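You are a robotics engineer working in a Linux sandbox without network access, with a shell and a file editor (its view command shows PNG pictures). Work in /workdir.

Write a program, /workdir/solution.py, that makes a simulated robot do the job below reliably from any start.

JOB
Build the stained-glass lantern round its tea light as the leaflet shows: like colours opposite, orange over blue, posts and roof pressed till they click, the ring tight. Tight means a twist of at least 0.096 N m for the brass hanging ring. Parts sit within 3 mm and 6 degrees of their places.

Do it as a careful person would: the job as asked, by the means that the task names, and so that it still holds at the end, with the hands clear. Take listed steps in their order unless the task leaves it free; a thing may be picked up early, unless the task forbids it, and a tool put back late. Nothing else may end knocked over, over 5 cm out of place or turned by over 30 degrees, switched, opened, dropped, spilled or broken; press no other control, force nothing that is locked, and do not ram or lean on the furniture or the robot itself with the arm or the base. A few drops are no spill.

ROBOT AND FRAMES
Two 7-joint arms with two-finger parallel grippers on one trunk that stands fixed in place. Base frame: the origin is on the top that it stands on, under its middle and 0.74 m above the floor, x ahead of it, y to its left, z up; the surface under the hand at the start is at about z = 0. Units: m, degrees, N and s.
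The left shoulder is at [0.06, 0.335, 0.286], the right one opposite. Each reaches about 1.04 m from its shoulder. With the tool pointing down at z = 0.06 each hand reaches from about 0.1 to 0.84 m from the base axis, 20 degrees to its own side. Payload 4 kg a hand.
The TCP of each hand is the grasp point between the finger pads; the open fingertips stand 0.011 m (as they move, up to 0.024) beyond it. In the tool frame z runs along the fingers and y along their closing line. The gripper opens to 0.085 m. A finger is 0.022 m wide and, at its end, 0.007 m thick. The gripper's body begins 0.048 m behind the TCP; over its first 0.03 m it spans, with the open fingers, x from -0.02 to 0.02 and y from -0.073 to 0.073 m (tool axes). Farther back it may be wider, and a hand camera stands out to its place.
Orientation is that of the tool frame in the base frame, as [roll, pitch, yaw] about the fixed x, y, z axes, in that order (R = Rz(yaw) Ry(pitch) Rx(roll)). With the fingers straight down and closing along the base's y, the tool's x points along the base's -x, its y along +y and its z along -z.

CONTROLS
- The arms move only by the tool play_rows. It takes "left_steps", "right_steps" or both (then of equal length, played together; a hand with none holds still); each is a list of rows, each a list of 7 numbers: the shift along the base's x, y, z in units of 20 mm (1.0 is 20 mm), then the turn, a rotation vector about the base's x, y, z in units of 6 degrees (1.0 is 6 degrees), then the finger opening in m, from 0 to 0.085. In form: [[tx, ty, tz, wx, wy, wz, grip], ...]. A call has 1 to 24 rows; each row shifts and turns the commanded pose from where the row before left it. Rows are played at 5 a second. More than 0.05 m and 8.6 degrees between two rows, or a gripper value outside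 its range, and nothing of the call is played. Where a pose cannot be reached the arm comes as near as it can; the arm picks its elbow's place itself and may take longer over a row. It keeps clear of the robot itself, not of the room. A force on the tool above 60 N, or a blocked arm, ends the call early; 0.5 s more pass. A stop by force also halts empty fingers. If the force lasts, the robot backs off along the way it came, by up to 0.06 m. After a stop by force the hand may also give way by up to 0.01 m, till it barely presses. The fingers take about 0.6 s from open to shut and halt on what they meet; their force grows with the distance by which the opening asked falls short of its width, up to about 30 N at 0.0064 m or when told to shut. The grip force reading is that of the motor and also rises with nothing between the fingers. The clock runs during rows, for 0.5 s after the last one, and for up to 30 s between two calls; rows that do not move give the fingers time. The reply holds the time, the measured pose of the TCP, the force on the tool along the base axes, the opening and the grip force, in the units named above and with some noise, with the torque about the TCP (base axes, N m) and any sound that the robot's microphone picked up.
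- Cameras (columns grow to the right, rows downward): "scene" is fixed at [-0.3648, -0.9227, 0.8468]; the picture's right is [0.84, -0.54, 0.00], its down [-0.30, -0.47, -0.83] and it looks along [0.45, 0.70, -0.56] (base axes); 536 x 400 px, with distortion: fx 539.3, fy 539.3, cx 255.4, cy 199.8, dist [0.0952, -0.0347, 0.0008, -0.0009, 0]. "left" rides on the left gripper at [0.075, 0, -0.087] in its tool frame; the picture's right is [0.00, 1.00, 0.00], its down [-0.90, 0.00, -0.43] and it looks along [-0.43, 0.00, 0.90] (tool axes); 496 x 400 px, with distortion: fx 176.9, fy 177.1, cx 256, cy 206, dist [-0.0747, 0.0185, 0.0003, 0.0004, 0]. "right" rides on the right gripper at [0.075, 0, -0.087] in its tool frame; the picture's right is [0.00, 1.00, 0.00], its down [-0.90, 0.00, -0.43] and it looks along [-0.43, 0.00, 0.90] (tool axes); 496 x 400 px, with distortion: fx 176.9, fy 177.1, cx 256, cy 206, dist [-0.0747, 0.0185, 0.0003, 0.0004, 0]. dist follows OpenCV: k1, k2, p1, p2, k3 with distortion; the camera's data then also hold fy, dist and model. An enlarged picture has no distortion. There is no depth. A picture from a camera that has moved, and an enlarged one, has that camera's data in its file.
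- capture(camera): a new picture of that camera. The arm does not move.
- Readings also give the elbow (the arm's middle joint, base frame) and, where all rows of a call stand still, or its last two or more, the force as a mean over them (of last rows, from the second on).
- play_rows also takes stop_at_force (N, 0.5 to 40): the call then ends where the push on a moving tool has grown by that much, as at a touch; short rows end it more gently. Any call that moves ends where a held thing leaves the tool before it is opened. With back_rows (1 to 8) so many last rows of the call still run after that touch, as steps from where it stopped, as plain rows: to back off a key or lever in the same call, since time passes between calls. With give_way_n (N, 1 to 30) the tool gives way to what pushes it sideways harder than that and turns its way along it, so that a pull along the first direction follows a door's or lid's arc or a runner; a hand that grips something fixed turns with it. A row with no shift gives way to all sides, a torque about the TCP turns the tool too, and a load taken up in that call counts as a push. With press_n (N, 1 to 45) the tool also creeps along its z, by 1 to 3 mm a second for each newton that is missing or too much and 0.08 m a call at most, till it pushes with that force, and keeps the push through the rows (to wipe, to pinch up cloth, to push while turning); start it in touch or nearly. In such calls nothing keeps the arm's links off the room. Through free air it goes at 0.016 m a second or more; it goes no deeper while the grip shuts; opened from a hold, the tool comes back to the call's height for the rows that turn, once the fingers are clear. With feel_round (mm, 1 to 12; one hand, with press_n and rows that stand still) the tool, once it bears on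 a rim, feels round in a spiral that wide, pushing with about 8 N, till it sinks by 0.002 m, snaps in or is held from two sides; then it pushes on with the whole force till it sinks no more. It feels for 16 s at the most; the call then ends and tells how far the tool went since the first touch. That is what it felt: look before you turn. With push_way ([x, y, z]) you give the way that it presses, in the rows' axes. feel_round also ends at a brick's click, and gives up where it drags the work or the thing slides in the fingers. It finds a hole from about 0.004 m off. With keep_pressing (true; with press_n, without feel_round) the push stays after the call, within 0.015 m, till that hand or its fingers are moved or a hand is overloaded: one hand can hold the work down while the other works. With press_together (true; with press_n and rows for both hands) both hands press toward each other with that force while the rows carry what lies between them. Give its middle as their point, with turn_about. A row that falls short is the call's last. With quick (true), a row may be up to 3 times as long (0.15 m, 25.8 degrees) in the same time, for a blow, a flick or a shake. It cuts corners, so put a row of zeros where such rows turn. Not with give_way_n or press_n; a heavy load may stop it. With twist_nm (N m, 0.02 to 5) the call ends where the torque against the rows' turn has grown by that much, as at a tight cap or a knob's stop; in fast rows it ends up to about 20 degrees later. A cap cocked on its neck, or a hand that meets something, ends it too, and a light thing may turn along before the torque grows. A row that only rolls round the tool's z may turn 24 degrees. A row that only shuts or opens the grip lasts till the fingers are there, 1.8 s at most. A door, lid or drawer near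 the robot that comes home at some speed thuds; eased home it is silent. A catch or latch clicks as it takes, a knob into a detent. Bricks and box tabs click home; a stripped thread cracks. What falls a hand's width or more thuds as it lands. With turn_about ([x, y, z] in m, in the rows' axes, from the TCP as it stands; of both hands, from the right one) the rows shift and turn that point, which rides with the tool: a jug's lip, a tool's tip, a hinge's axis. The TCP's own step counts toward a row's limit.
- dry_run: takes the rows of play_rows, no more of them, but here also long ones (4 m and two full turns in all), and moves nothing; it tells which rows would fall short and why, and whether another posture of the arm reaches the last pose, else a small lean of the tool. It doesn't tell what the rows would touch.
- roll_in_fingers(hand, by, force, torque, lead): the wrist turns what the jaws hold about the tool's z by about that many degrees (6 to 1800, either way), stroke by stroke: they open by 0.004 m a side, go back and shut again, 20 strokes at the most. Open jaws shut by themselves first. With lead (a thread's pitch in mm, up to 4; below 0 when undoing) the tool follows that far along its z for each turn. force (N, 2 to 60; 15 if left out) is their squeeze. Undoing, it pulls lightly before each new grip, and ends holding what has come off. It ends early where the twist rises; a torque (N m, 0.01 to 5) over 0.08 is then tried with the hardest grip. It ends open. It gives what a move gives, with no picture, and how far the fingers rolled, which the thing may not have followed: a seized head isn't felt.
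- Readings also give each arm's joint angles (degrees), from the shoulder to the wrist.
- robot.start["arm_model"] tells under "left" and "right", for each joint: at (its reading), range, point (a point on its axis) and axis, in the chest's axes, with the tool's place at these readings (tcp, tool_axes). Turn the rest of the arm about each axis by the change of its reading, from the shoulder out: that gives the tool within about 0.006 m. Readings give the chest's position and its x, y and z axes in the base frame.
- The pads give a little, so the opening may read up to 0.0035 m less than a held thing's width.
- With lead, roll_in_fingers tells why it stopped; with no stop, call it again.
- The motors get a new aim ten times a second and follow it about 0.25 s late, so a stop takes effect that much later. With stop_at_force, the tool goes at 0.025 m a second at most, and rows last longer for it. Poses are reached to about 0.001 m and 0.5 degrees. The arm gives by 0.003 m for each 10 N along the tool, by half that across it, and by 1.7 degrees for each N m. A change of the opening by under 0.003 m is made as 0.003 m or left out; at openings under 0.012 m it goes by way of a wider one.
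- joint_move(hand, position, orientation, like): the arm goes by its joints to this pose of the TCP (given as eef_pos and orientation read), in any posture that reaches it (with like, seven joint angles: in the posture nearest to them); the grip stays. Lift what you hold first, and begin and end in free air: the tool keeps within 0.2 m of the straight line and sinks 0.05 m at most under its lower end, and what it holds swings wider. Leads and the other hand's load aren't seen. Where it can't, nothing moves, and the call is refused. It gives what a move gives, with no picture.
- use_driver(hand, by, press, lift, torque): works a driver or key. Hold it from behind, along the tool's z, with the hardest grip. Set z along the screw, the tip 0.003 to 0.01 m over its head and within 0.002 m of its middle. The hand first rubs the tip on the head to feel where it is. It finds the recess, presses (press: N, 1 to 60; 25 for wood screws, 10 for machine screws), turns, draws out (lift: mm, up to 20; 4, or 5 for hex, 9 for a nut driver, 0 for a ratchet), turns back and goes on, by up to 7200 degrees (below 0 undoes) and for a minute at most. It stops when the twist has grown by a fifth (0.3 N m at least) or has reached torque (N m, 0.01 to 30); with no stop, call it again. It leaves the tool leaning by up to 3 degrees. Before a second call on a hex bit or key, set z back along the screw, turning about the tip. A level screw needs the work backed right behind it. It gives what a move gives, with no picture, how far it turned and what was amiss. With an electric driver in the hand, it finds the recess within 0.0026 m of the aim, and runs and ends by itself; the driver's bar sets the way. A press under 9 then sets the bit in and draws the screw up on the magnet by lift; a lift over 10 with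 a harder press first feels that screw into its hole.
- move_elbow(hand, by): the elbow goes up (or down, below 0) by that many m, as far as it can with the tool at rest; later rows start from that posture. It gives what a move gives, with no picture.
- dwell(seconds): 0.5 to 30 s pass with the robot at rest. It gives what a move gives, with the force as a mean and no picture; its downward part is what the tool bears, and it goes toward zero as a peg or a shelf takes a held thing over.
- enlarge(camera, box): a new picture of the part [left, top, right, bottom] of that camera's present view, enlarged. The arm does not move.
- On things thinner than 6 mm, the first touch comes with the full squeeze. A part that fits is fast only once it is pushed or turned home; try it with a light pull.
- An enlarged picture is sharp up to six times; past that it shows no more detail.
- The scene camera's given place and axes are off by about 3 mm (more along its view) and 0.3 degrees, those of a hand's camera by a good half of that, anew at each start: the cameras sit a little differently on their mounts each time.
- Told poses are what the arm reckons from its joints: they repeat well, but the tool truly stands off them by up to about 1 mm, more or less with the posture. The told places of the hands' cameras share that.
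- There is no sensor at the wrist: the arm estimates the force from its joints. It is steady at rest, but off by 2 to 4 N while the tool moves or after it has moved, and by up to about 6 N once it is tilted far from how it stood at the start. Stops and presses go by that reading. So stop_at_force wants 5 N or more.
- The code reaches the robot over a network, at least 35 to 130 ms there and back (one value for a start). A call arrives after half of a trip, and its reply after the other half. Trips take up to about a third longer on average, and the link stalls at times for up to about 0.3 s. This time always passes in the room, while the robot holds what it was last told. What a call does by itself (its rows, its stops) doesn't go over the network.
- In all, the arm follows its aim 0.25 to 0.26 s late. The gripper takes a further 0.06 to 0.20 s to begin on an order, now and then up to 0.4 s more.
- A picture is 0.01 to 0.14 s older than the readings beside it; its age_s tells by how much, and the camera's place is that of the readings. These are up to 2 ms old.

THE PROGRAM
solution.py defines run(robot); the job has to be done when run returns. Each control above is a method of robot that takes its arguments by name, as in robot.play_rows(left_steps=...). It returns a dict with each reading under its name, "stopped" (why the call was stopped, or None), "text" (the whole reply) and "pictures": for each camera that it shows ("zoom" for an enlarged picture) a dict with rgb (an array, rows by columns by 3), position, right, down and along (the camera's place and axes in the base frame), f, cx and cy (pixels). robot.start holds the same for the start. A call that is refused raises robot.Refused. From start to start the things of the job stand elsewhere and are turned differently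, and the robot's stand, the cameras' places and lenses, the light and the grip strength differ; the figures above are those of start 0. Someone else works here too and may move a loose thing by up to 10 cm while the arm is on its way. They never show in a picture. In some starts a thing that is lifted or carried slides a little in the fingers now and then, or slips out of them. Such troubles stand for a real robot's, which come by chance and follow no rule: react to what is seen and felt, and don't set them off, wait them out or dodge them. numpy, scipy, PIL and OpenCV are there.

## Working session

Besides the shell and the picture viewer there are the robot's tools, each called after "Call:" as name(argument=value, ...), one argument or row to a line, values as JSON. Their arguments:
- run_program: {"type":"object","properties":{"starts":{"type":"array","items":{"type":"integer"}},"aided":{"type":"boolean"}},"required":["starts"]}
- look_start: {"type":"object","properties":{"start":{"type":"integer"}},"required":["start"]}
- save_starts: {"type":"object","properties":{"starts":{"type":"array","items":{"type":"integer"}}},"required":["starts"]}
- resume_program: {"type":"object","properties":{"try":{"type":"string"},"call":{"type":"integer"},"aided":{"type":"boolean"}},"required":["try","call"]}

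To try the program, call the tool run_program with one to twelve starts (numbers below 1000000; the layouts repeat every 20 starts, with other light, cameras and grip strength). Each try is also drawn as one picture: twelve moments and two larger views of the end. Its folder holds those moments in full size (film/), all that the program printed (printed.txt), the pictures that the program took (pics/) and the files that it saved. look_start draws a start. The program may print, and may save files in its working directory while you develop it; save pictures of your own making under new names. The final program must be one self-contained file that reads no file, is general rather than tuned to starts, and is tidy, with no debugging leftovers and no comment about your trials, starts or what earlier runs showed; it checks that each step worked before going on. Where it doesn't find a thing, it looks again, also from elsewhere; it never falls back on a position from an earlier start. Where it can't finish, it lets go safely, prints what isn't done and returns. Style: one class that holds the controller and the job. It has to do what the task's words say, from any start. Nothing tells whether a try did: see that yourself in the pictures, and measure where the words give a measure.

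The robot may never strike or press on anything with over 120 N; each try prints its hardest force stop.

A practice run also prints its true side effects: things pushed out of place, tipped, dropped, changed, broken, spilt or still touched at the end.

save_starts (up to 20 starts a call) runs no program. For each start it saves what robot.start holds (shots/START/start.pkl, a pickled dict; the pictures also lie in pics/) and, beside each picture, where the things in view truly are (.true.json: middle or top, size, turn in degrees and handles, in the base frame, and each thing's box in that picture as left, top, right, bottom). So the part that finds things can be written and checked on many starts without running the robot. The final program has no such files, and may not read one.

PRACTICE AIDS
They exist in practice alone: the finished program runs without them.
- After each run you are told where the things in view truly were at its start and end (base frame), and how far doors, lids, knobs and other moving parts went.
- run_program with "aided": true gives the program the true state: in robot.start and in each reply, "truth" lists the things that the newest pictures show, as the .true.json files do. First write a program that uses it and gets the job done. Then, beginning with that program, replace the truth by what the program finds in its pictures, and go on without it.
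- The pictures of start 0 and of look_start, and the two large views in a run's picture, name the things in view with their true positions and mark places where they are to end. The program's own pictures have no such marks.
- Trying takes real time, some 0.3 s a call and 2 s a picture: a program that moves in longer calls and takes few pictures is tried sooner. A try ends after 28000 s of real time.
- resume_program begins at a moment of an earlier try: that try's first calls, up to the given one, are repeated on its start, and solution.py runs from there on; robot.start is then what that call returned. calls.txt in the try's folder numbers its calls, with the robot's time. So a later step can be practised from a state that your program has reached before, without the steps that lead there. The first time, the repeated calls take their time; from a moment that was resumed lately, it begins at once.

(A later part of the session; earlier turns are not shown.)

```bash
cd /workdir; wc -l src/main.py; sed -n 1,420p src/main.py
```

```text
1375 src/main.py
"""Builds the stained-glass lantern round its tea light.

Lengths are in mm, angles in degrees and forces in N. A pose is (origin, axes). A part's origin is
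the middle of its foot, with x along the part and away from the hand's camera; the lantern's origin
is the middle of its base's top.
"""
from collections import namedtuple
from contextlib import suppress
from itertools import combinations, product

import cv2
import numpy as np
from scipy.optimize import differential_evolution
from scipy.spatial.transform import Rotation

UP = np.array([0.0, 0.0, 1.0])
ALONG, ACROSS, HEIGHT, ROLL, TILT, YAW = range(6)


# ---------------------------------------------------------------- geometry

def spin(axis, degrees):
    return Rotation.from_euler(axis, degrees, degrees=True).as_matrix()


def upright(x, y, z, yaw=0.0):
    return np.array([x, y, z], float), spin('z', yaw)


def pointing_down(yaw, pitch):
    return spin('z', yaw) @ np.diag([-1.0, 1.0, -1.0]) @ spin('y', pitch)


def compose(outer, inner):
    return outer[0] + outer[1] @ inner[0], outer[1] @ inner[1]


def inverse(pose):
    return -pose[0] @ pose[1], pose[1].T


def moved(pose, change):
    """The pose shifted and turned in its own frame."""
    return compose(pose, (change[:3], Rotation.from_rotvec(np.radians(change[3:])).as_matrix()))


def difference(start, end):
    """The shift and the rotation vector that lead from one pose to the other."""
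    return end[0] - start[0], np.degrees(Rotation.from_matrix(end[1] @ start[1].T).as_rotvec())


def raised(pose, by):
    return pose[0] + by * UP, pose[1]


def backed(tool, by):
    """The tool's pose drawn back along its fingers."""
    return tool[0] - by * tool[1][:, 2], tool[1]


def turned(pose, degrees):
    return pose[0], spin('z', degrees) @ pose[1]


def at_height(pose, z):
    return raised(pose, z - pose[0][2])


def distance(a, b):
    return np.linalg.norm(a[0][:2] - b[0][:2])


def heading(pose):
    return np.degrees(np.arctan2(pose[1][1, 0], pose[1][0, 0]))


def unit(vector):
    return vector / (np.linalg.norm(vector) + 1e-9)


def wrap(degrees, period):
    return (degrees + period / 2) % period - period / 2


# ---------------------------------------------------------------- outlines: arrays of short straight pieces

def lines(*ends):
    pieces = []
    for a, b in np.array(ends, float):
        count = int(np.clip(np.linalg.norm(b - a) / 2, 3, 10))
        stops = a + np.linspace(0.12, 0.88, count + 1)[:, None] * (b - a)
        pieces += zip(stops[:-1], stops[1:])
    return np.array(pieces)


def oblong(length, width, z):
    corners = [(i * length / 2, j * width / 2, z) for i, j in ((1, 1), (-1, 1), (-1, -1), (1, -1))]
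    return lines(*zip(corners, corners[1:] + corners[:1]))


def arc(radius, z, start=0, end=360, count=36):
    angles = np.radians(np.linspace(start, end, count + 1))
    stops = np.stack([radius * np.cos(angles), radius * np.sin(angles), np.full_like(angles, z)], 1)
    return np.stack([stops[:-1], stops[1:]], 1)


def joined(*outlines):
    return np.concatenate(outlines)


def mirrored(edges):
    return joined(edges, edges * [1, -1, 1])


def repeated(edges, times):
    return joined(*(edges @ spin('z', 360 * i / times).T for i in range(times)))


def pane_ends(height):
    return lines(*(((x, -1.55, height), (x, 1.55, height)) for x in (-38, 38)))


def pane_edges(height):
    """The top of a pane, with its short ends counted twice."""
    return joined(*2 * [pane_ends(height)], mirrored(lines(((-38, 1.55, height), (38, 1.55, height)))))


def boxes(*blocks):
    """The edges of blocks given as (half sizes, middle), and for each piece the way out of its block."""
    pieces, outward = [], []
    for half, middle in blocks:
        for a, b in combinations(np.array(list(product((-1, 1), repeat=3))), 2):
            if (a != b).sum() == 1:
                count = int(np.ceil(np.linalg.norm((a - b) * half) / 10))
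                stops = np.linspace(a, b, count + 1) * half + middle
                pieces += zip(stops[:-1], stops[1:])
                outward += [(a + b) / 2] * count
    return np.array(pieces), np.array(outward)


# ---------------------------------------------------------------- pictures

def develop(picture, camera):
    """A picture with its camera and the maps that the searches work on."""
    rgb = picture['rgb'].astype(np.float32)
    log = np.log(cv2.GaussianBlur(rgb, (0, 0), 0.8) + 8)
    grey = rgb.mean(2)
    planes = np.dstack([grey, rgb[..., 0] - rgb[..., 1], rgb[..., 2] - rgb[..., 1]])
    planes = cv2.GaussianBlur(planes, (0, 0), 0.8)
    level = cv2.GaussianBlur(grey, (0, 0), 5) + 15
    gu, gv = (cv2.Sobel(planes, cv2.CV_32F, *way) / (8 * level[..., None]) for way in ((1, 0), (0, 1)))
    return {'camera': camera, 'f': picture['f'], 'centre': np.array([picture['cx'], picture['cy']]),
            'tint': np.dstack([log[..., 0] - log[..., 1], log[..., 2] - log[..., 1], log.mean(2)]),
            'planes': planes, 'slopes': np.dstack([(gu * gu).sum(2), (gu * gv).sum(2), (gv * gv).sum(2)])}


def project(view, points):
    local = (points - view['camera'][0]) @ view['camera'][1]
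    return view['centre'] + view['f'] * local[..., :2] / local[..., 2:]


def on_level(view, pixels, z):
    eye, axes = view['camera']
    rays = (pixels - view['centre']) / view['f'] @ axes.T[:2] + axes.T[2]
    return eye + rays * (z - eye[2]) / rays[..., 2:]


def sample(image, pixels):
    """The image at the nearest pixels; zero outside it."""
    u, v = np.rint(pixels[..., 0]).astype(int), np.rint(pixels[..., 1]).astype(int)
    inside = (u >= 0) & (u < image.shape[1]) & (v >= 0) & (v < image.shape[0])
    return image[v * inside, u * inside] * inside[..., None]


def support(view, pixels, normals):
    """From -1 to 1: how clearly the picture has an edge at these pixels that faces these ways."""
    s = sample(view['slopes'], pixels)
    nu, nv = normals[..., 0], normals[..., 1]
    across = np.maximum(s[..., 0] * nu * nu + 2 * s[..., 1] * nu * nv + s[..., 2] * nv * nv, 0)
    a, b = np.sqrt(across), np.sqrt(np.maximum(s[..., 0] + s[..., 2] - across, 0))
    return (a - b) / (a + b + 0.03)


def drawn(view, edges, pose):
    """Middles, normals and halves of an outline's pieces in the picture."""
    ends = project(view, pose[0] + edges @ pose[1].T)
    halves = (ends[:, 1] - ends[:, 0]) / 2
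    normals = halves[:, ::-1] * [1, -1] / (np.linalg.norm(halves, axis=1, keepdims=True) + 1e-9)
    return ends.mean(1), normals, halves


def rates(view, edges, pose, ways):
    """How the pieces move in the picture with each way in which the pose may change."""
    here = drawn(view, edges, pose)[0]
    return np.stack([(drawn(view, edges, moved(pose, np.eye(6)[w] * 1e-3))[0] - here) / 1e-3 for w in ways], -1)


def search(view, edges, pose, spans):
    """The pose within the spans at which the picture best supports the outline."""
    speed = dict(zip(spans, np.linalg.norm(rates(view, edges, pose, spans), axis=1).max(0)))
    grids = {w: np.linspace(-span, span, 2 * int(np.ceil(span * speed[w] / 1.6)) + 1) for w, span in spans.items()}
    slides = [w for w in spans if w < ROLL]
    shifts = np.stack(np.meshgrid(*(grids[w] for w in slides)), -1).reshape(-1, len(slides))
    remoteness = ((shifts / [spans[w] for w in slides]) ** 2).sum(1)
    turning = max(ROLL, *spans)
    best = (-np.inf, pose)
    for angle in grids.get(turning, [0.0]):
        trial = moved(pose, np.eye(6)[turning] * angle)
        middles, normals, _ = drawn(view, edges, trial)
        pixels = middles + np.einsum('nkw,gw->gnk', rates(view, edges, trial, slides), shifts)
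        score = support(view, pixels, normals).mean(1) - 0.02 * (remoteness + (angle / spans.get(turning, 1)) ** 2)
        if score.max() > best[0]:
            best = (score.max(), moved(trial, shifts[score.argmax()] @ np.eye(6)[slides]))
    return best[1]


def settle(view, edges, pose, spans):
    """Draws the outline onto the picture's edges to a fraction of a pixel; gives the pose and its support."""
    steps = np.arange(-3.5, 3.6, 0.5)
    done = np.zeros(len(spans))
    stiffness = np.diag([(0.5 / span) ** 2 for span in spans.values()])
    for width in (2.0, 1.5, 1.2, 1.2):
        middles, normals, halves = drawn(view, edges, pose)
        grid = middles[:, None] + steps[:, None] * normals[:, None]
        profile = sum(cv2.remap(view['planes'], (grid + t * halves[:, None]).astype(np.float32), None,
                                cv2.INTER_LINEAR, borderMode=cv2.BORDER_REPLICATE) for t in (-0.7, 0, 0.7))
        slope = np.linalg.norm(profile[:, 2:] - profile[:, :-2], axis=2)
        peak = np.clip((slope * np.exp(-(steps[1:-1] / width) ** 2 / 4)).argmax(1), 1, slope.shape[1] - 2)
        a, b, c = (slope[np.arange(len(peak)), peak + i] for i in (-1, 0, 1))
        miss = steps[1:-1][peak] + 0.5 * np.clip((c - a) / np.maximum(2 * (2 * b - a - c), 1e-6), -2, 2)
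        trust = np.maximum(support(view, middles + miss[:, None] * normals, normals), 0) ** 2
        gain = np.einsum('nkw,nk->nw', rates(view, edges, pose, spans), normals)
        step = np.zeros(len(spans))
        for _ in range(4):
            weight = trust / (1 + ((miss - gain @ step) / (0.5 * width)) ** 2)
            step = np.linalg.solve(gain.T @ (gain * weight[:, None]) + stiffness,
                                   gain.T @ (weight * miss) - stiffness @ done)
        done += step
        pose = moved(pose, step @ np.eye(6)[list(spans)])
    return pose, support(view, *drawn(view, edges, pose)[:2]).mean()


def fit(view, edges, pose, spans):
    return settle(view, edges, search(view, edges, pose, spans), spans)


def coloured(view, colour):
    """Where the picture has this colour; its tints count from that of the wood."""
    red, blue, light = np.moveaxis(view['tint'], 2, 0)
    return {'wood': (abs(red - 0.04) < 0.14) & (abs(blue) < 0.13),
            'copper': (red > 0.17) & (blue < -0.03) & (blue > -1.3 * red),
            'yellow': (blue < -0.25) & (blue < -1.2 * red) & (red > -0.05),
            'red': (red > 0.05) & (red + 0.7 * np.maximum(blue, 0) > 0.42) & (blue > -0.3 * red),
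            'green': (red < -0.35) & (blue < 0.1),
            'blue': (blue > 0.45) & (blue - red > 0.8),
            'white': (light > 0.15) & (blue - red > 0.15),
            'grey': (light < -0.35) & (blue > 0.05) & (0.15 < blue - red) & (blue - red < 0.8)}[colour]


def share(view, colour, edges, pose):
    """How much of the outline lies on this colour."""
    return sample(coloured(view, colour)[..., None], drawn(view, edges, pose)[0]).mean()


def masked(view, colour, hidden):
    """One where the picture has this colour, but not over the hull of the hidden points."""
    mask = coloured(view, colour).astype(np.uint8)
    if hidden is not None:
        cv2.fillConvexPoly(mask, cv2.convexHull(project(view, hidden).astype(np.int32)), 0)
    return cv2.morphologyEx(mask, cv2.MORPH_CLOSE, np.ones((3, 3)))


def patches(view, mask):
    """The rims of those patches of the mask that lie on wood."""
    wood = coloured(view, 'wood')
    for rim in cv2.findContours(mask, cv2.RETR_EXTERNAL, cv2.CHAIN_APPROX_NONE)[0]:
        if len(rim) > 25:
            around = cv2.drawContours(np.zeros_like(mask), [rim], 0, 1, 16) > mask
            if wood[around].mean() > 0.3:
                yield rim[:, 0]


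def likeness(views, body, places, axes, gap):
    """For many poses of a body: how far its silhouettes have edges, with its colour inside them and not outside."""
    pieces, outward = body
    points = joined(pieces[:, 0], pieces[:, 1], pieces.mean(1) - gap * outward, pieces.mean(1) + gap * outward)
    points = places[:, None] + points @ axes.transpose(0, 2, 1)
    total = 0
    for view in views:
        a, b, inner, outer = np.split(project(view, points), 4, 1)
        length = np.linalg.norm(b - a, axis=2) + 1e-9
        on_silhouette = np.sign(np.einsum('ni,nij->nj', view['camera'][0] - places, axes)) @ outward.T == 0
        score = (support(view, (a + b) / 2, (b - a)[..., ::-1] * [1, -1] / length[..., None])
                 + (sample(view['mask'], inner) - 0.6 * sample(view['mask'], outer))[..., 0])
        total = total + np.average(score, 1, length * on_silhouette + 1e-9)
    return total / len(views)


def blurred(view, by):
    """The view with its edges and its mask spread out by about so many mm."""
    sigma = by * view['f'] / view['camera'][0][2]
    return {**view, 'slopes': cv2.GaussianBlur(view['slopes'], (0, 0), sigma),
            'mask': cv2.GaussianBlur(view['mask'].astype(np.float32), (0, 0), sigma)[..., None]}


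def match(views, body, seeds, chance):
    """The pose of a body's middle that suits the masked views best, however it lies, and its likeness.

    Random poses at the seeds climb by ever smaller steps while the worst of them drop out."""
    half = np.abs(body[0]).max((0, 1))
    reach = np.sqrt(half @ half - half ** 2)

    def varied(places, axes, changes):
        return places + changes[:, :3] * [1, 1, 2], axes @ Rotation.from_rotvec(changes[:, 3:] / reach).as_matrix()

    places, axes = seeds, Rotation.from_quat(chance.normal(size=(len(seeds), 4))).as_matrix()
    for count, step in ((300, 2.5), (120, 1.8), (40, 1.2), (15, 0.7)):
        soft = [blurred(view, step) for view in views]
        scores = likeness(soft, body, places, axes, 1 + step)
        best = np.argsort(-scores)[:count]
        places, axes, scores = places[best], axes[best], scores[best]
        for _ in range(50):
            new_places, new_axes = varied(places, axes, chance.normal(0, step, (len(places), 6)))
            new_scores = likeness(soft, body, new_places, new_axes, 1 + step)
            won = new_scores > scores
            places[won], axes[won], scores[won] = new_places[won], new_axes[won], new_scores[won]
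    place, axes = places[scores.argmax()], axes[scores.argmax()]
    soft = [blurred(view, 0.4) for view in views]
    polish = differential_evolution(lambda changes: -likeness(soft, body, *varied(place, axes, changes.T), 1.2),
                                    [(-4, 4)] * 6, x0=np.zeros(6), maxiter=60, tol=0, seed=0, polish=False,
                                    updating='deferred', vectorized=True)
    place, axes = varied(place, axes, polish.x[None])
    return (place[0], axes[0]), -polish.fun


# ---------------------------------------------------------------- the kit

PITCH = 42
BASE_HEIGHT = 14
POST_TOP = 104
ROOF_SEAT = 98.4
NUT_HEIGHT = 12
CORNERS = [(PITCH, PITCH), (PITCH, -PITCH), (-PITCH, PITCH), (-PITCH, -PITCH)]

SOCKET = oblong(8.9, 8.9, 0)
CROSS = repeated(mirrored(lines(((7.9, 2.17, 0), (7.9, 7.9, 0)), ((7.9, 2.17, 0), (3.3, 2.17, 0)),
                                ((3.3, 0, 0), (3.3, 2.17, 0)))), 4)
BASE_EDGES = joined(oblong(106, 106, 0), *(SOCKET + (x, y, 0) for x, y in CORNERS))
POST_TOPS = joined(*(CROSS + (x, y, POST_TOP) for x, y in CORNERS))
NEAR_POST_TOPS = POST_TOPS[POST_TOPS[:, 0, 0] < 0]
POST_EDGES = joined(CROSS + (0, 0, 112), mirrored(lines(
    ((-7.9, 7.9, 8), (-7.9, 7.9, 112)), ((-7.9, 2.17, 8), (-7.9, 2.17, 112)), ((-7.9, 2.17, 8), (-7.9, 7.9, 8)))))
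BAR_EDGES = repeated(mirrored(lines(((0, 3.52, 10), (32, 3.52, 10)), ((32.9, 1.47, 6), (38.3, 1.47, 6)),
                                    *2 * [((38.3, 0, 6), (38.3, 1.47, 6)), ((32.9, 2.1, 10), (32.9, 3.4, 10))])), 2)
ROOF_EDGES = joined(oblong(112, 112, 7.7), arc(12.9, 53.7, count=30), arc(3.2, 62, count=12))
LOOP_EDGES = mirrored(arc(12.5, 2.05, 10, 190, 14) @ spin('x', 90).T + (0, 0, 26.5))
RING_EDGES = joined(LOOP_EDGES, mirrored(joined(arc(10.4, NUT_HEIGHT, 25, 160, 10), arc(10.4, 0, 115, 160, 4))))
# A fallen ring rests on the rim of its nut and the tip of its loop.
FALLEN_RING = np.array([-20, 0, 13.3]), spin('y', 106) @ spin('z', 90)
FALLEN_RING_EDGES = FALLEN_RING[0] + joined(
    joined(arc(15, 0, -60, 240, 20), arc(10.9, 0, count=16)) @ spin('x', 90).T + (0, 0, 26.5), arc(10.4, 0, 20, 160, 6),
    repeated(lines(((10.4, 0, 0), (10.4, 0, NUT_HEIGHT))), 2)) @ FALLEN_RING[1].T
PAD_OPENING = 30
PAD_EDGES = mirrored(lines(((-6, 14.9, 23.6), (7, 14.9, 23.6)), ((11, 21.6, 21), (11, 21.6, -11)),
                           ((10.2, 15.4, 22.1), (10.2, 21.3, 22.1)), ((11, 16.6, 19), (11, 16.6, -12)),
                           ((11, 16.4, -13.15), (11, 21.4, -13.15))))

POST_BODY = boxes(((7.9, 7.9, 52), (0, 0, 4)), ((4, 4, 4), (0, 0, -52)))
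BAR_BODY = boxes(((32.9, 3.6, 5), 0), *(((2.6, 1.5, 1), (x, 0, 0)) for x in (-35.5, 35.5)))
RING_BODY = boxes(((10.4, 10.4, 20.5), 0))

# colour, length, width, level: its patch seen from above, and how high over its foot that lies;
# period: the turn after which it looks the same; rest: its foot above the board; top: its height;
# tips: where the fingertips take it (along, up); pitch: the hand's lean; opening, held: the gap before and on it;
# entry, seat: its foot above the base as it enters its place and as it comes to rest there;
# body: its shape round its middle, for parts that don't stay upright when they fall.
Part = namedtuple('Part', 'name colour length width level period rest top edges tips pitch opening held '
                          'entry seat body', defaults=[None])
BASE = Part('base', 'copper', (95, 130), (95, 125), 0, 90, BASE_HEIGHT, 0, BASE_EDGES, (45, 0), 18, 30, 0, 0, 0)
TEA_LIGHT = Part('tea light', 'white', (28, 44), (28, 44), 15, 0, 0, 16, arc(17.35, 15), (0, 7), 0, 55, 38, 5, 0)
POST = Part('post', 'copper', (12, 170), (12, 50), 112, 90, 2, 112, POST_EDGES, (-5, 70), 18, 32, 16,
            0, -7, POST_BODY)
BLUE = Part('blue pane', 'blue', (65, 100), (2, 42), 38, 180, 0, 60, pane_edges(60), (-5, 30), 10.5, 16, 3,
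            104, 0, boxes(((38, 1.5, 30), 0)))
GREEN = BLUE._replace(name='green pane', colour='green')
BAR = Part('glazing bar', 'grey', (55, 88), (3, 18), 6, 180, 8, 10, BAR_EDGES, (-4, -1.5), 20.5, 18, 7.3,
           100, 56, BAR_BODY)
RED = Part('red pane', 'red', (62, 100), (2, 30), 26, 180, 0, 40, pane_edges(40), (-5.5, 15), 20, 16, 3,
           104, 62, boxes(((38, 1.5, 20), 0)))
ORANGE = RED._replace(name='orange pane', colour='yellow')
PANES = BLUE, GREEN, RED, ORANGE
RACKED = *PANES, BAR
ROOF = Part('roof', 'copper', (100, 140), (95, 130), 8, 90, 0, 62, ROOF_EDGES, (0, 38), 0, 45, 26, 104, 99.5)
RING = Part('ring', 'yellow', (20, 45), (16, 32), 14, 180, 0, 41, RING_EDGES, (0, 5), 0, 45, 21,
            160.3, 158.7, RING_BODY)
LOOP = RING._replace(edges=LOOP_EDGES, tips=(0, 21), opening=22, held=4.2)

# The leaflet's steps: each part with its place on the base and whether it lies across the base's x.
FAR_AND_NEAR = [(PITCH, 0, True), (-PITCH, 0, True)]
LEFT_AND_RIGHT = [(0, -PITCH, False), (0, PITCH, False)]
STEPS = [(part, *place) for part, places in (
    (TEA_LIGHT, [(0, 0, False)]), (POST, [(x, y, False) for x, y in CORNERS]),
    (BLUE, FAR_AND_NEAR), (GREEN, LEFT_AND_RIGHT), (BAR, FAR_AND_NEAR + LEFT_AND_RIGHT),
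    (ORANGE, FAR_AND_NEAR), (RED, LEFT_AND_RIGHT), (ROOF, [(0, 0, False)]), (RING, [(0, 0, True)])) for place in places]

HOVER = 22
POST_PUSH = 26
ROOF_PUSH = 40
NUDGES = [(0, 0), (0.7, 0), (-0.7, 0), (0, 0.7), (0, -0.7)]
CLEAR = 0.3
END_SPANS = {ALONG: 4, HEIGHT: 8}
THREAD_PITCH = 1.0
RING_STEP = 45
RING_LEAD = 25


def screwed(pose, degrees):
    """The pose turned clockwise and lowered as the ring's thread would lower it."""
    return raised(turned(pose, -degrees), -THREAD_PITCH * degrees / 360)
```

```bash
cd /workdir; sed -n 420,900p src/main.py
```

```text
# ---------------------------------------------------------------- the hands

SIDES = {'left': 1, 'right': -1}
FINGERTIPS = 24
WRIST = 310
SHOULDER = np.array([60, 335, 286])
HAND_HULL = boxes(((20, 73, 15), (0, 0, -63)), ((40, 40, 70), (0, 0, -150)), ((20, 25, 15), (75, 0, -90)))[0][:, 0]
VIEWPOINTS = [(330, 220, 400), (270, 150, 420), (300, 330, 420), (350, 110, 440)]
HANDOVER = np.array([330.0, 0, 220])
PARKING = np.array([360.0, 320, 310])

# middle: the point between the pads; proper: whether the other hand can then take the part as from its rack.
Grasp = namedtuple('Grasp', 'cost hand middle axes width proper')


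def within_reach(pose):
    return 30 < pose[0][0] < 450 and abs(pose[0][1]) < 530


def cramped(pose):
    """Whether the nearer arm can't fold tightly enough to come straight down on this place."""
    return np.linalg.norm(abs(pose[0][:2]) - SHOULDER[:2]) < 250


def distinct(spots, apart):
    """Of spots given as (cost, pose): the poses within reach, the cheapest first, none of them twice."""
    poses = [pose for _, pose in sorted(spots, key=lambda spot: spot[0]) if within_reach(pose)]
    return [pose for i, pose in enumerate(poses) if all(distance(pose, other) > apart for other in poses[:i])]


def finger_reach(opening):
    """How far the fingertips stand beyond the TCP."""
    return FINGERTIPS - 56.9 + np.sqrt(57.2 ** 2 - (opening / 2 - 5.8) ** 2)


def wrist_turn(hand, axes):
    """How far a hand with these axes is turned anticlockwise from the middle of its wrist's range."""
    return wrap(heading((0, axes)) + 180 - 100 * SIDES[hand], 360)


def grip_on(part, rise=0):
    """The tool's pose in the frame of a part that it holds as planned, or so far over that."""
    axes = pointing_down(0, part.pitch)
    return np.array([part.tips[0], 0, part.tips[1] + rise]) - FINGERTIPS * axes[:, 2], axes


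def wrong_glass(view, part, pose):
    """Whether the pane with this pose is of another colour than the one wanted."""
    shares = {pane.colour: share(view, pane.colour, part.edges * [0.9, 0, 1], pose) for pane in PANES}
    return part in PANES and shares[part.colour] < max(shares.values())


def headroom(part):
    """How far over its grip the hand stands while it has a close look at a part."""
    return 70 if part is BASE else part.top - part.tips[1] + 15


def depth(part):
    """How far a part can slide down between the fingers before it falls."""
    return NUT_HEIGHT - part.tips[1] if part is RING else part.top - part.tips[1]


def hover(part):
    """How high over other things a part is carried, so that it clears them however far it has slid."""
    return max(HOVER, depth(part) + 3)


def side_height(part):
    """How high over its foot a part is taken from the side."""
    return {POST.name: 25, RING.name: 2}.get(part.name, part.top / 2)


def keeps_clear(side, place, axes):
    """Whether a hand that comes at this place along its fingers keeps off the other, parked one and the trunk."""
    way = (place - np.outer((150, 300, 420), axes[:, 2]))[:, :2] * [1, side]
    return (np.linalg.norm(way - PARKING[:2] * [1, -1], axis=1).min() > 150
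            and (way[-1, 0] > 100 or way[-1, 1] > 170))


def grasps(part, pose):
    """Ways to take a fallen part, whose middle has this pose, between the jaws."""
    middle, frame = pose
    half = np.abs(part.body[0]).max((0, 1))
    on_its_side = part is not BAR or abs(frame[2, 2]) < 0.97
    if np.median(half) < 10:
        length = frame[:, half.argmax()]
        up = unit(UP - length[2] * length)
        frame = np.array([np.cross(up, length), up, length] if part is POST else [length, up, np.cross(length, up)]).T
    for axis, flip in product([0] if part is RING else np.flatnonzero((half < 40) & (abs(frame[2]) < 0.72)), (1, -1)):
        closing = flip * frame[:, axis]
        down = unit(closing[2] * closing - UP)
        plumb = np.array([np.cross(closing, down), closing, down]).T
        square = np.degrees(np.arctan(frame[:, 1] @ plumb[:, 0] / (frame[:, 1] @ down))) if axis != 1 else 0
        offsets = [np.zeros(3)] + [side * 0.55 * half[i] * np.eye(3)[i]
                                   for i in range(3) if i != axis and half[i] > 15 for side in (1, -1)]
        if part is RING:
            offsets = [(side_height(part) - part.top / 2) * UP]
        rolls = (0, -15, 15) if half[axis] < 10 else (0,)
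        for offset, lean, roll in product(offsets, (square, *range(-45, 46, 15)), rolls):
            axes = plumb @ spin('y', lean) @ spin('x', roll)
            inward = frame.T @ axes[:, 2]
            if axes[2, 2] > -0.68 or abs(inward) @ half + inward @ offset > 50:
                continue
            proper = (axis == 0 and lean == square and not roll and (part in RACKED or axes[:, 0] @ frame[:, 2] > 0)
                      and abs(offset[2] + part.top / 2 - side_height(part)) < 2 and on_its_side)
            cost = (np.degrees(np.arccos(-axes[2, 2])) / 30 + abs(closing[2]) * 3 + abs(lean - square) / 40
                    + abs(roll) / 15 + np.linalg.norm(offset) / 40 - (frame @ offset)[2] / 12 - 1.5 * proper
                    - (part is BAR and axis == 0))
            place = middle + frame @ offset
            for hand, side in SIDES.items():
                stretch = np.linalg.norm(place - (WRIST + 12) * axes[:, 2] - SHOULDER * [1, side, 1])
                turn = abs(wrist_turn(hand, axes))
                if 262 < stretch < 680 and turn < 145 and keeps_clear(side, place, axes):
                    yield Grasp(cost + max(stretch - 520, 0) / 100 + turn / 400, hand, place, axes,
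                                2 * half[axis], proper)


def kinship(grasp, other):
    """1 if two grasps put the fingers in nearly the same places, less if they only close the same way."""
    agreement = abs(np.diag(grasp.axes.T @ other.axes))
    return 1 if np.linalg.norm(grasp.middle - other.middle) < 8 and agreement.sum() > 2.8 else 0.3 * agreement[1]


class LanternBuilder:
    """Both arms, their cameras and the job. One hand works at a time; a step that fails raises RuntimeError."""

    def __init__(self, robot):
        self.robot = robot
        self.reading = robot.start
        self.aim = {hand: self.tool(hand) for hand in SIDES}
        self.grip = {hand: PAD_OPENING for hand in SIDES}
        self.lens = {hand: robot.start['pictures'][hand] for hand in SIDES}
        self.mount = {}
        for hand, lens in self.lens.items():
            camera = 1000 * np.array(lens['position']), np.array([lens[k] for k in ('right', 'down', 'along')]).T
            self.mount[hand] = compose(inverse(self.tool(hand)), camera)
        self.hand = None
        self.part = self.hold = self.clarity = self.ends = None
        self.lantern = None
        self.board = 15.0
        self.ceiling = POST_TOP + 55.0
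        self.surveys, self.spots, self.wood = [], {}, {}
        self.chance = np.random.default_rng(0)
        self.snaps = self.pops = self.catches = 0
        self.done = 0

    # ------------------------------------------------------------ readings and moves

    def call(self, control, **arguments):
        """Calls a control, keeps its readings and counts the catches that snap in or pop out."""
        reply = getattr(self.robot, control)(**arguments)
        heard = str(reply.get('heard'))
        self.snaps += heard.count('snap')
        self.pops += heard.count('pop')
        self.reading = {**self.reading, **reply}
        return reply

    def tool(self, hand=None):
        hand = hand or self.hand
        return 1000 * np.array(self.reading[hand + '_eef_pos']), spin('xyz', self.reading[hand + '_orientation'])

    def load(self):
        """Where the held part is."""
        return compose(self.tool(), inverse(self.hold))

    def gap(self):
        return 1000 * self.reading[self.hand + '_opening']

    def holding(self):
        return self.grip[self.hand] == 0 and self.gap() > 1.5

    def lost(self):
        """Whether the part that should be in the hand is not."""
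        return bool(self.part) and abs(self.gap() - self.part.held) > 2.0

    def catch_open(self):
        """Whether one of the catches made so far has popped out and not snapped in again."""
        return self.snaps - self.pops < self.catches

    def rows_to(self, goal, step, turn):
        shift, twist = difference(self.aim[self.hand], goal)
        count = int(max(1, np.ceil(np.linalg.norm(shift) / step), np.ceil(np.linalg.norm(twist) / turn)))
        self.aim[self.hand] = goal
        return [[*map(float, shift / count / 20), *map(float, twist / count / 6), self.grip[self.hand] / 1000]] * count

    def move(self, *goals, step=40.0, turn=8.0, trim=0.6, **options):
        """Takes the tool through the poses; False if it was stopped. It stays put once it has lost its part.

        The share `trim` of what it then misses is made up in the next move: for free air only."""
        if self.lost():
            return False
        way = unit(goals[-1][0] - self.aim[self.hand][0])
        rows = [row for goal in goals for row in self.rows_to(goal, step, turn)]
        for first in range(0, len(rows), 24):
            if self.call('play_rows', **{self.hand + '_steps': rows[first:first + 24]}, **options)['stopped']:
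                on_the_way = goals[-1][0] + (self.tool()[0] - goals[-1][0]) @ way * way, goals[-1][1]
                self.aim[self.hand] = on_the_way if 'stop_at_force' in options else self.tool()
                return False
        shift, twist = difference(goals[-1], self.tool())
        if trim and np.linalg.norm(shift) > 3:
            trim = 1.0
        self.aim[self.hand] = (goals[-1][0] + trim * shift,
                               Rotation.from_rotvec(np.radians(trim * twist)).as_matrix() @ goals[-1][1])
        return True

    def set_grip(self, opening):
        self.grip[self.hand] = opening
        self.move(self.aim[self.hand], trim=0)

    def fly(self, goal):
        """Goes up, across above the kit and down again; False if it didn't get there."""
        start = self.aim[self.hand]
        below = self.hold[0][2] + hover(self.part) - HOVER if self.part else FINGERTIPS
        level = max(goal[0][2], self.ceiling + below)
        turn = wrist_turn(self.hand, goal[1]) - wrist_turn(self.hand, start[1])
        way = [at_height(start, level)] * 2 * int(start[0][2] < level - 10)
        way += [turned(at_height(start, level), turn / 2)] * int(abs(turn) > 150) + [at_height(goal, level)] * 2
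        way = way * int(distance(start, goal) > 15) + [goal] * 2
        return self.move(*way) and np.linalg.norm(self.tool()[0] - goal[0]) < 10

    def wound_up(self):
        """Whether the upper arm has tipped over backwards, a posture that soon runs into the joints' ends."""
        return self.reading[self.hand + '_joint angles'][1] < 0

    def park(self):
        """Takes the hand aside, and there brings a wound-up arm back to its first posture."""
        hand = self.hand
        aside = PARKING * [1, SIDES[hand], 1], pointing_down(0, 0)
        if (not self.fly(aside) or self.wound_up()) and not self.lost():
            with suppress(self.robot.Refused):
                self.call('move_elbow', hand=hand, by=0.2)
                self.call('joint_move', hand=hand, position=(aside[0] / 1000).tolist(),
                          orientation=Rotation.from_matrix(aside[1]).as_euler('xyz', degrees=True).tolist(),
                          like=self.robot.start[hand + '_joint angles'])
                self.aim[hand] = self.tool()

    def travel(self, goal):
        """Flies to the goal, by way of the parking place if the arm's posture is a poor one."""
        if self.fly(goal) and (self.holding() or not self.wound_up()):
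            return
        self.park()
        if not self.fly(goal) and not self.lost():
            raise RuntimeError(f'the {self.hand} hand was held up on its way')

    def use(self, hand):
        """Makes this the working hand, with the other one out of its way."""
        if self.hand not in (hand, None):
            self.park()
        self.hand = hand

    def press(self, limit):
        """Pushes straight down, harder and harder, till a catch is heard or the limit is reached, and eases off."""
        sounds = self.snaps + self.pops
        for _ in range(14):
            self.move(raised(self.aim[self.hand], -1.3), trim=0)
            if self.snaps + self.pops > sounds or self.reading[self.hand + '_wrist_force'][2] > limit:
                break
        self.ease_off()

    def ease_off(self):
        self.move(at_height(self.aim[self.hand], self.tool()[0][2]), trim=0)

    def prod(self, spot, limit):
        """Presses on a spot with the shut fingertips; gives the height at which they came to rest."""
        self.grip[self.hand] = 0
        touch = spot[0] + FINGERTIPS * UP, pointing_down(heading(spot), 0)
        self.travel(raised(touch, 8))
        self.move(raised(touch, -3), step=2, trim=0, stop_at_force=8)
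        self.press(limit)
        height = self.aim[self.hand][0][2] - FINGERTIPS
        self.move(raised(touch, 10), trim=0)
        return height

    # ------------------------------------------------------------ seeing

    def picture(self, box):
        """An enlarged picture. A hand's first one is of the whole bench, so its middling tint is the wood's."""
        picture = self.call('enlarge', camera=self.hand, box=[int(edge) for edge in box])['pictures']['zoom']
        view = develop(picture, compose(self.tool(), self.mount[self.hand]))
        if self.hand not in self.wood:
            self.wood[self.hand] = np.median(view['tint'][:len(view['tint']) * 2 // 3], (0, 1))
        return {**view, 'tint': view['tint'] - self.wood[self.hand]}

    def close_up(self, edges, pose, slack):
        """A picture of where an outline should be, with some room round it."""
        lens = self.lens[self.hand]
        size = np.array(lens['rgb'].shape[1::-1])
        whole = {'camera': compose(self.tool(), self.mount[self.hand]), 'f': lens['f'],
                 'centre': np.array([lens['cx'], lens['cy']])}
        pixels = joined(*(drawn(whole, edges + (i * slack, i * slack, 0), pose)[0] for i in (-1, 1)))
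        low, high = np.clip([pixels.min(0), pixels.max(0)], 0, size)
        half = (size - 1) / 2 * np.clip(((high - low) / size).max(), 1 / 6, 1)
        middle = np.clip((low + high) / 2, half, size - 1 - half)
        return self.picture([*(middle - half), *(middle + half)])

    def measure(self, edges, pose, spans):
        """Takes a close picture of where an outline should be and fits it; None if it isn't there."""
        found, clarity = fit(self.close_up(edges, pose, spans[ACROSS] + 6), edges, pose, spans)
        return found if clarity > CLEAR else None

    def camera_at(self, place, axes):
        return place - axes @ self.mount[self.hand][0], axes

    def shift_camera(self, by):
        self.mount[self.hand] = self.mount[self.hand][0] + by, self.mount[self.hand][1]

    def calibrate(self):
        """Corrects the camera's place on its mount by where it sees the finger pads."""
        for _ in range(3):
            seen = self.measure(PAD_EDGES, self.tool(), {ALONG: 4, ACROSS: 4, HEIGHT: 6})
            if seen:
                self.shift_camera(-compose(inverse(self.tool()), seen)[0])
                return
            self.travel(raised(self.aim[self.hand], 30))
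        raise RuntimeError(f'the {self.hand} camera does not show the fingers')

    def feel_base(self, guess):
        """Measures the base and touches it; the height felt settles how far the camera is from the pads."""
        base = self.inspect(BASE, guess)
        if not base:
            raise RuntimeError(f'the {self.hand} camera does not show the base')
        to_pads = PAD_EDGES.mean((0, 1)) - self.mount[self.hand][0]
        way = self.tool()[1] @ to_pads
        error = (self.prod(compose(base, upright(38, 0, 0)), 8) - base[0][2]) / way[2]
        self.shift_camera(error * to_pads)
        return base[0] + error * way, base[1]

    def both_hands(self):
        """Makes each hand the working one in turn."""
        for hand in sorted(SIDES, key=lambda name: name != self.hand):
            self.use(hand)
            yield hand

    def survey(self, x, y, z):
        """Each hand takes a picture of its half of the bench."""
        first = not self.surveys
        self.surveys = []
        self.spots = {part.name: self.spots[part.name] for part in RACKED if part.name in self.spots}
        for hand in self.both_hands():
            self.grip[hand] = PAD_OPENING
            self.travel(self.camera_at(np.array([x, y * SIDES[hand], z], float), pointing_down(0, 25)))
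            lens = self.lens[hand]
            self.surveys.append(self.picture(np.tile([lens['cx'], lens['cy']], 2)
                                             + lens['f'] * np.array([-0.85, -0.82, 0.85, 0.54])))
            if first:
                self.calibrate()

    def lantern_hull(self):
        if not self.lantern:
            return None
        top = POST_TOP + 5 if self.catches else 0
        box = [(1.4 * x, 1.4 * y, z) for x, y in CORNERS for z in (-BASE_HEIGHT, top)]
        return self.lantern[0] + box @ self.lantern[1].T

    def blobs(self, part, z):
        """The rims, laid on this level, of the survey's patches in the part's colour, each with its view."""
        for view in self.surveys:
            for rim in patches(view, masked(view, part.colour, self.lantern_hull())):
                yield view, on_level(view, rim, z)[:, :2].astype(np.float32)

    def likely_spots(self, part):
        """Rough poses of what looks like this part in the survey, the least slanted sights first."""
        foot = self.board + part.rest
        spots = []
        for view, rim in self.blobs(part, foot + part.level):
            middle, sides, angle = cv2.minAreaRect(rim)
            if not (part.length[0] < max(sides) < part.length[1] and part.width[0] < min(sides) < part.width[1]):
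                continue
            poses = [upright(*middle, foot, angle + 90 * (sides[1] > sides[0]))]
            if part is POST:
                poses = [upright(*point, foot, heading(self.lantern)) for point in rim[::12]
                         if np.linalg.norm(point - self.lantern[0][:2]) > 95]
            if part.colour == 'copper':
                fits = [fit(view, part.edges, pose, {ALONG: 9, ACROSS: 9}) for pose in poses]
                poses = [pose for pose, clarity in fits if clarity > CLEAR]
            spots += [(distance(pose, view['camera']), pose) for pose in poses]
        return distinct(spots, 25)

    def inspect(self, part, pose, clear=CLEAR):
        """Brings the hand down over a part in two stages and measures it at each; None if it isn't there."""
        self.grip[self.hand] = part.opening
        easy = 20 * SIDES[self.hand]
        slim = np.abs(part.edges[..., :2]).max() < 15
        for slack, turn in ((12, part.period / 2 if slim else 6), (4, 8 if slim else 2)):
            yaw = easy + wrap(heading(pose) - easy, part.period) if part.period else heading(pose)
            pose = compose(pose, upright(0, 0, 0, yaw - heading(pose)))
            low = compose(pose, grip_on(part, headroom(part)))
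            if slack > 4:
                self.travel(compose(pose, grip_on(part, max(self.ceiling - pose[0][2] - part.tips[1],
                                                            headroom(part) + 10))))
            elif not self.move(low, low, step=5, stop_at_force=12):
                return None
            spans = {ALONG: slack, ACROSS: slack, HEIGHT: slack / 2 * (part is BASE), YAW: turn * bool(part.period)}
            view = self.close_up(part.edges, pose, slack + 6)
            pose, clarity = fit(view, part.edges, pose, {way: span for way, span in spans.items() if span})
            if clarity < clear or wrong_glass(view, part, pose):
                return None
        return pose

    def use_nearer(self, pose):
        self.use('left' if pose[0][1] > (self.lantern[0][1] if self.lantern else 0) else 'right')

    def find(self, part, misses=0):
        """Leaves a hand just over such a part and gives its pose; None if the survey shows none that stands."""
        if part.name not in self.spots:
            self.spots[part.name] = self.likely_spots(part)
        while self.spots[part.name]:
            spot = self.spots[part.name].pop(0)
            self.use_nearer(spot)
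            if part is TEA_LIGHT:
                spot = self.roomiest(spot, misses)
            pose = self.inspect(part, spot, 0.8 * CLEAR if part is RING else CLEAR)
            if pose:
                return pose
        return None

    def fallen_spots(self, part):
        """Where the survey shows patches that may be such a part, however it lies; those of the best size first."""
        level = self.board + 15
        face = 4 * np.sort(np.abs(part.body[0]).max((0, 1)))[1:].prod()
        spots = [(abs(np.log(cv2.contourArea(rim) / face + 1e-3)), upright(*cv2.minAreaRect(rim)[0], level))
                 for _, rim in self.blobs(part, level)]
        return distinct([spot for spot in spots if spot[0] < 2.4], 50)[:3]

    def find_fallen(self, part, spot):
        """The pose of the middle of such a part near the spot, from three close views; None if there is none."""
        self.use_nearer(spot)
        self.grip[self.hand] = 85
        if part is RING:
            return self.find_fallen_ring(spot)
        views, seeds = [], []
        for ahead, aside in ((10, 75), (70, 0), (10, -75)):
            place = np.array([np.clip(spot[0][0] + ahead, 190 + ahead, 340), spot[0][1] + aside, self.board + 265])
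            self.travel(self.camera_at(place, pointing_down(0, 10)))
            view = self.close_up(oblong(170, 200, 0), spot, 0)
            views.append({**view, 'mask': masked(view, part.colour, self.lantern_hull())})
            pixels = np.argwhere(views[-1]['mask'])[:, ::-1]
            pixels = pixels[np.linalg.norm(on_level(view, pixels, spot[0][2]) - spot[0], axis=1) < 75]
            if len(pixels):
                heights = self.chance.uniform(self.board - 15, self.board + 55, (5000, 1))
                seeds.append(on_level(view, self.chance.choice(pixels, 5000), heights))
        if not seeds:
            return None
        pose, score = match(views, part.body, joined(*seeds), self.chance)
        return pose if score > (1.15 if part is POST else 0.9) else None

    def find_fallen_ring(self, spot):
        """The pose of the middle of a ring that lies near the spot, from one view down on it; None if there is none."""
        place = np.array([np.clip(spot[0][0], 190, 340), spot[0][1], self.ceiling + 110])
        self.travel(self.camera_at(place, pointing_down(0, 10)))
        pose = at_height(spot, self.board)
        view = self.close_up(oblong(50, 50, 0), pose, 15)
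        pose, clarity = fit(view, FALLEN_RING_EDGES, pose, {ALONG: 12, ACROSS: 12, YAW: 180})
        return compose(compose(pose, FALLEN_RING), upright(0, 0, RING.top / 2)) if clarity > 1.2 * CLEAR else None

    def bareness(self, points):
        """For each set of points on the bench: the share of it that the survey shows as plain wood."""
        plain = [coloured(view, 'wood') & (view['slopes'][..., ::2].sum(2) < 0.025 ** 2) for view in self.surveys]
        return np.max([sample(mask[..., None], project(view, points)).mean((1, 2))
                       for view, mask in zip(self.surveys, plain)], 0)

    def roomiest(self, spot, misses):
        """A round part's pose, turned so that the open fingers come down on bare wood; after a miss, the next best."""
        poses = [upright(*spot[0], SIDES[self.hand] * yaw) for yaw in (0, 30, -30, 60, 90, 120)]
        fingers = mirrored(np.array(list(product(range(-15, 16, 3), range(28, 53, 3), [0]))))
        shares = self.bareness(np.array([place + fingers @ axes.T for place, axes in poses]))
        return poses[np.argsort(-shares.clip(0, 0.8), kind='stable')[misses % len(poses)]]

    def clear_spot(self):
        """The plainest stretch of wood in the survey that is apart from the lantern and the other hand."""
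        places = np.array([(x, y * SIDES[self.hand], self.board) for x in range(290, 351, 6)
                           for y in range(-160, 241, 10)])
        places = places[np.linalg.norm(places - self.lantern[0], axis=1) > 175]
        disc = joined(*(arc(radius, 0)[:, 0] for radius in range(8, 57, 4)))
        return places[(self.bareness(places[:, None] + disc) - abs(places[:, 1]) / 1e4).argmax()]

    def check_hold(self):
        """Measures where the part sits between the fingers, at the height that it is thought to have."""
        part, load = self.part, self.load()
```

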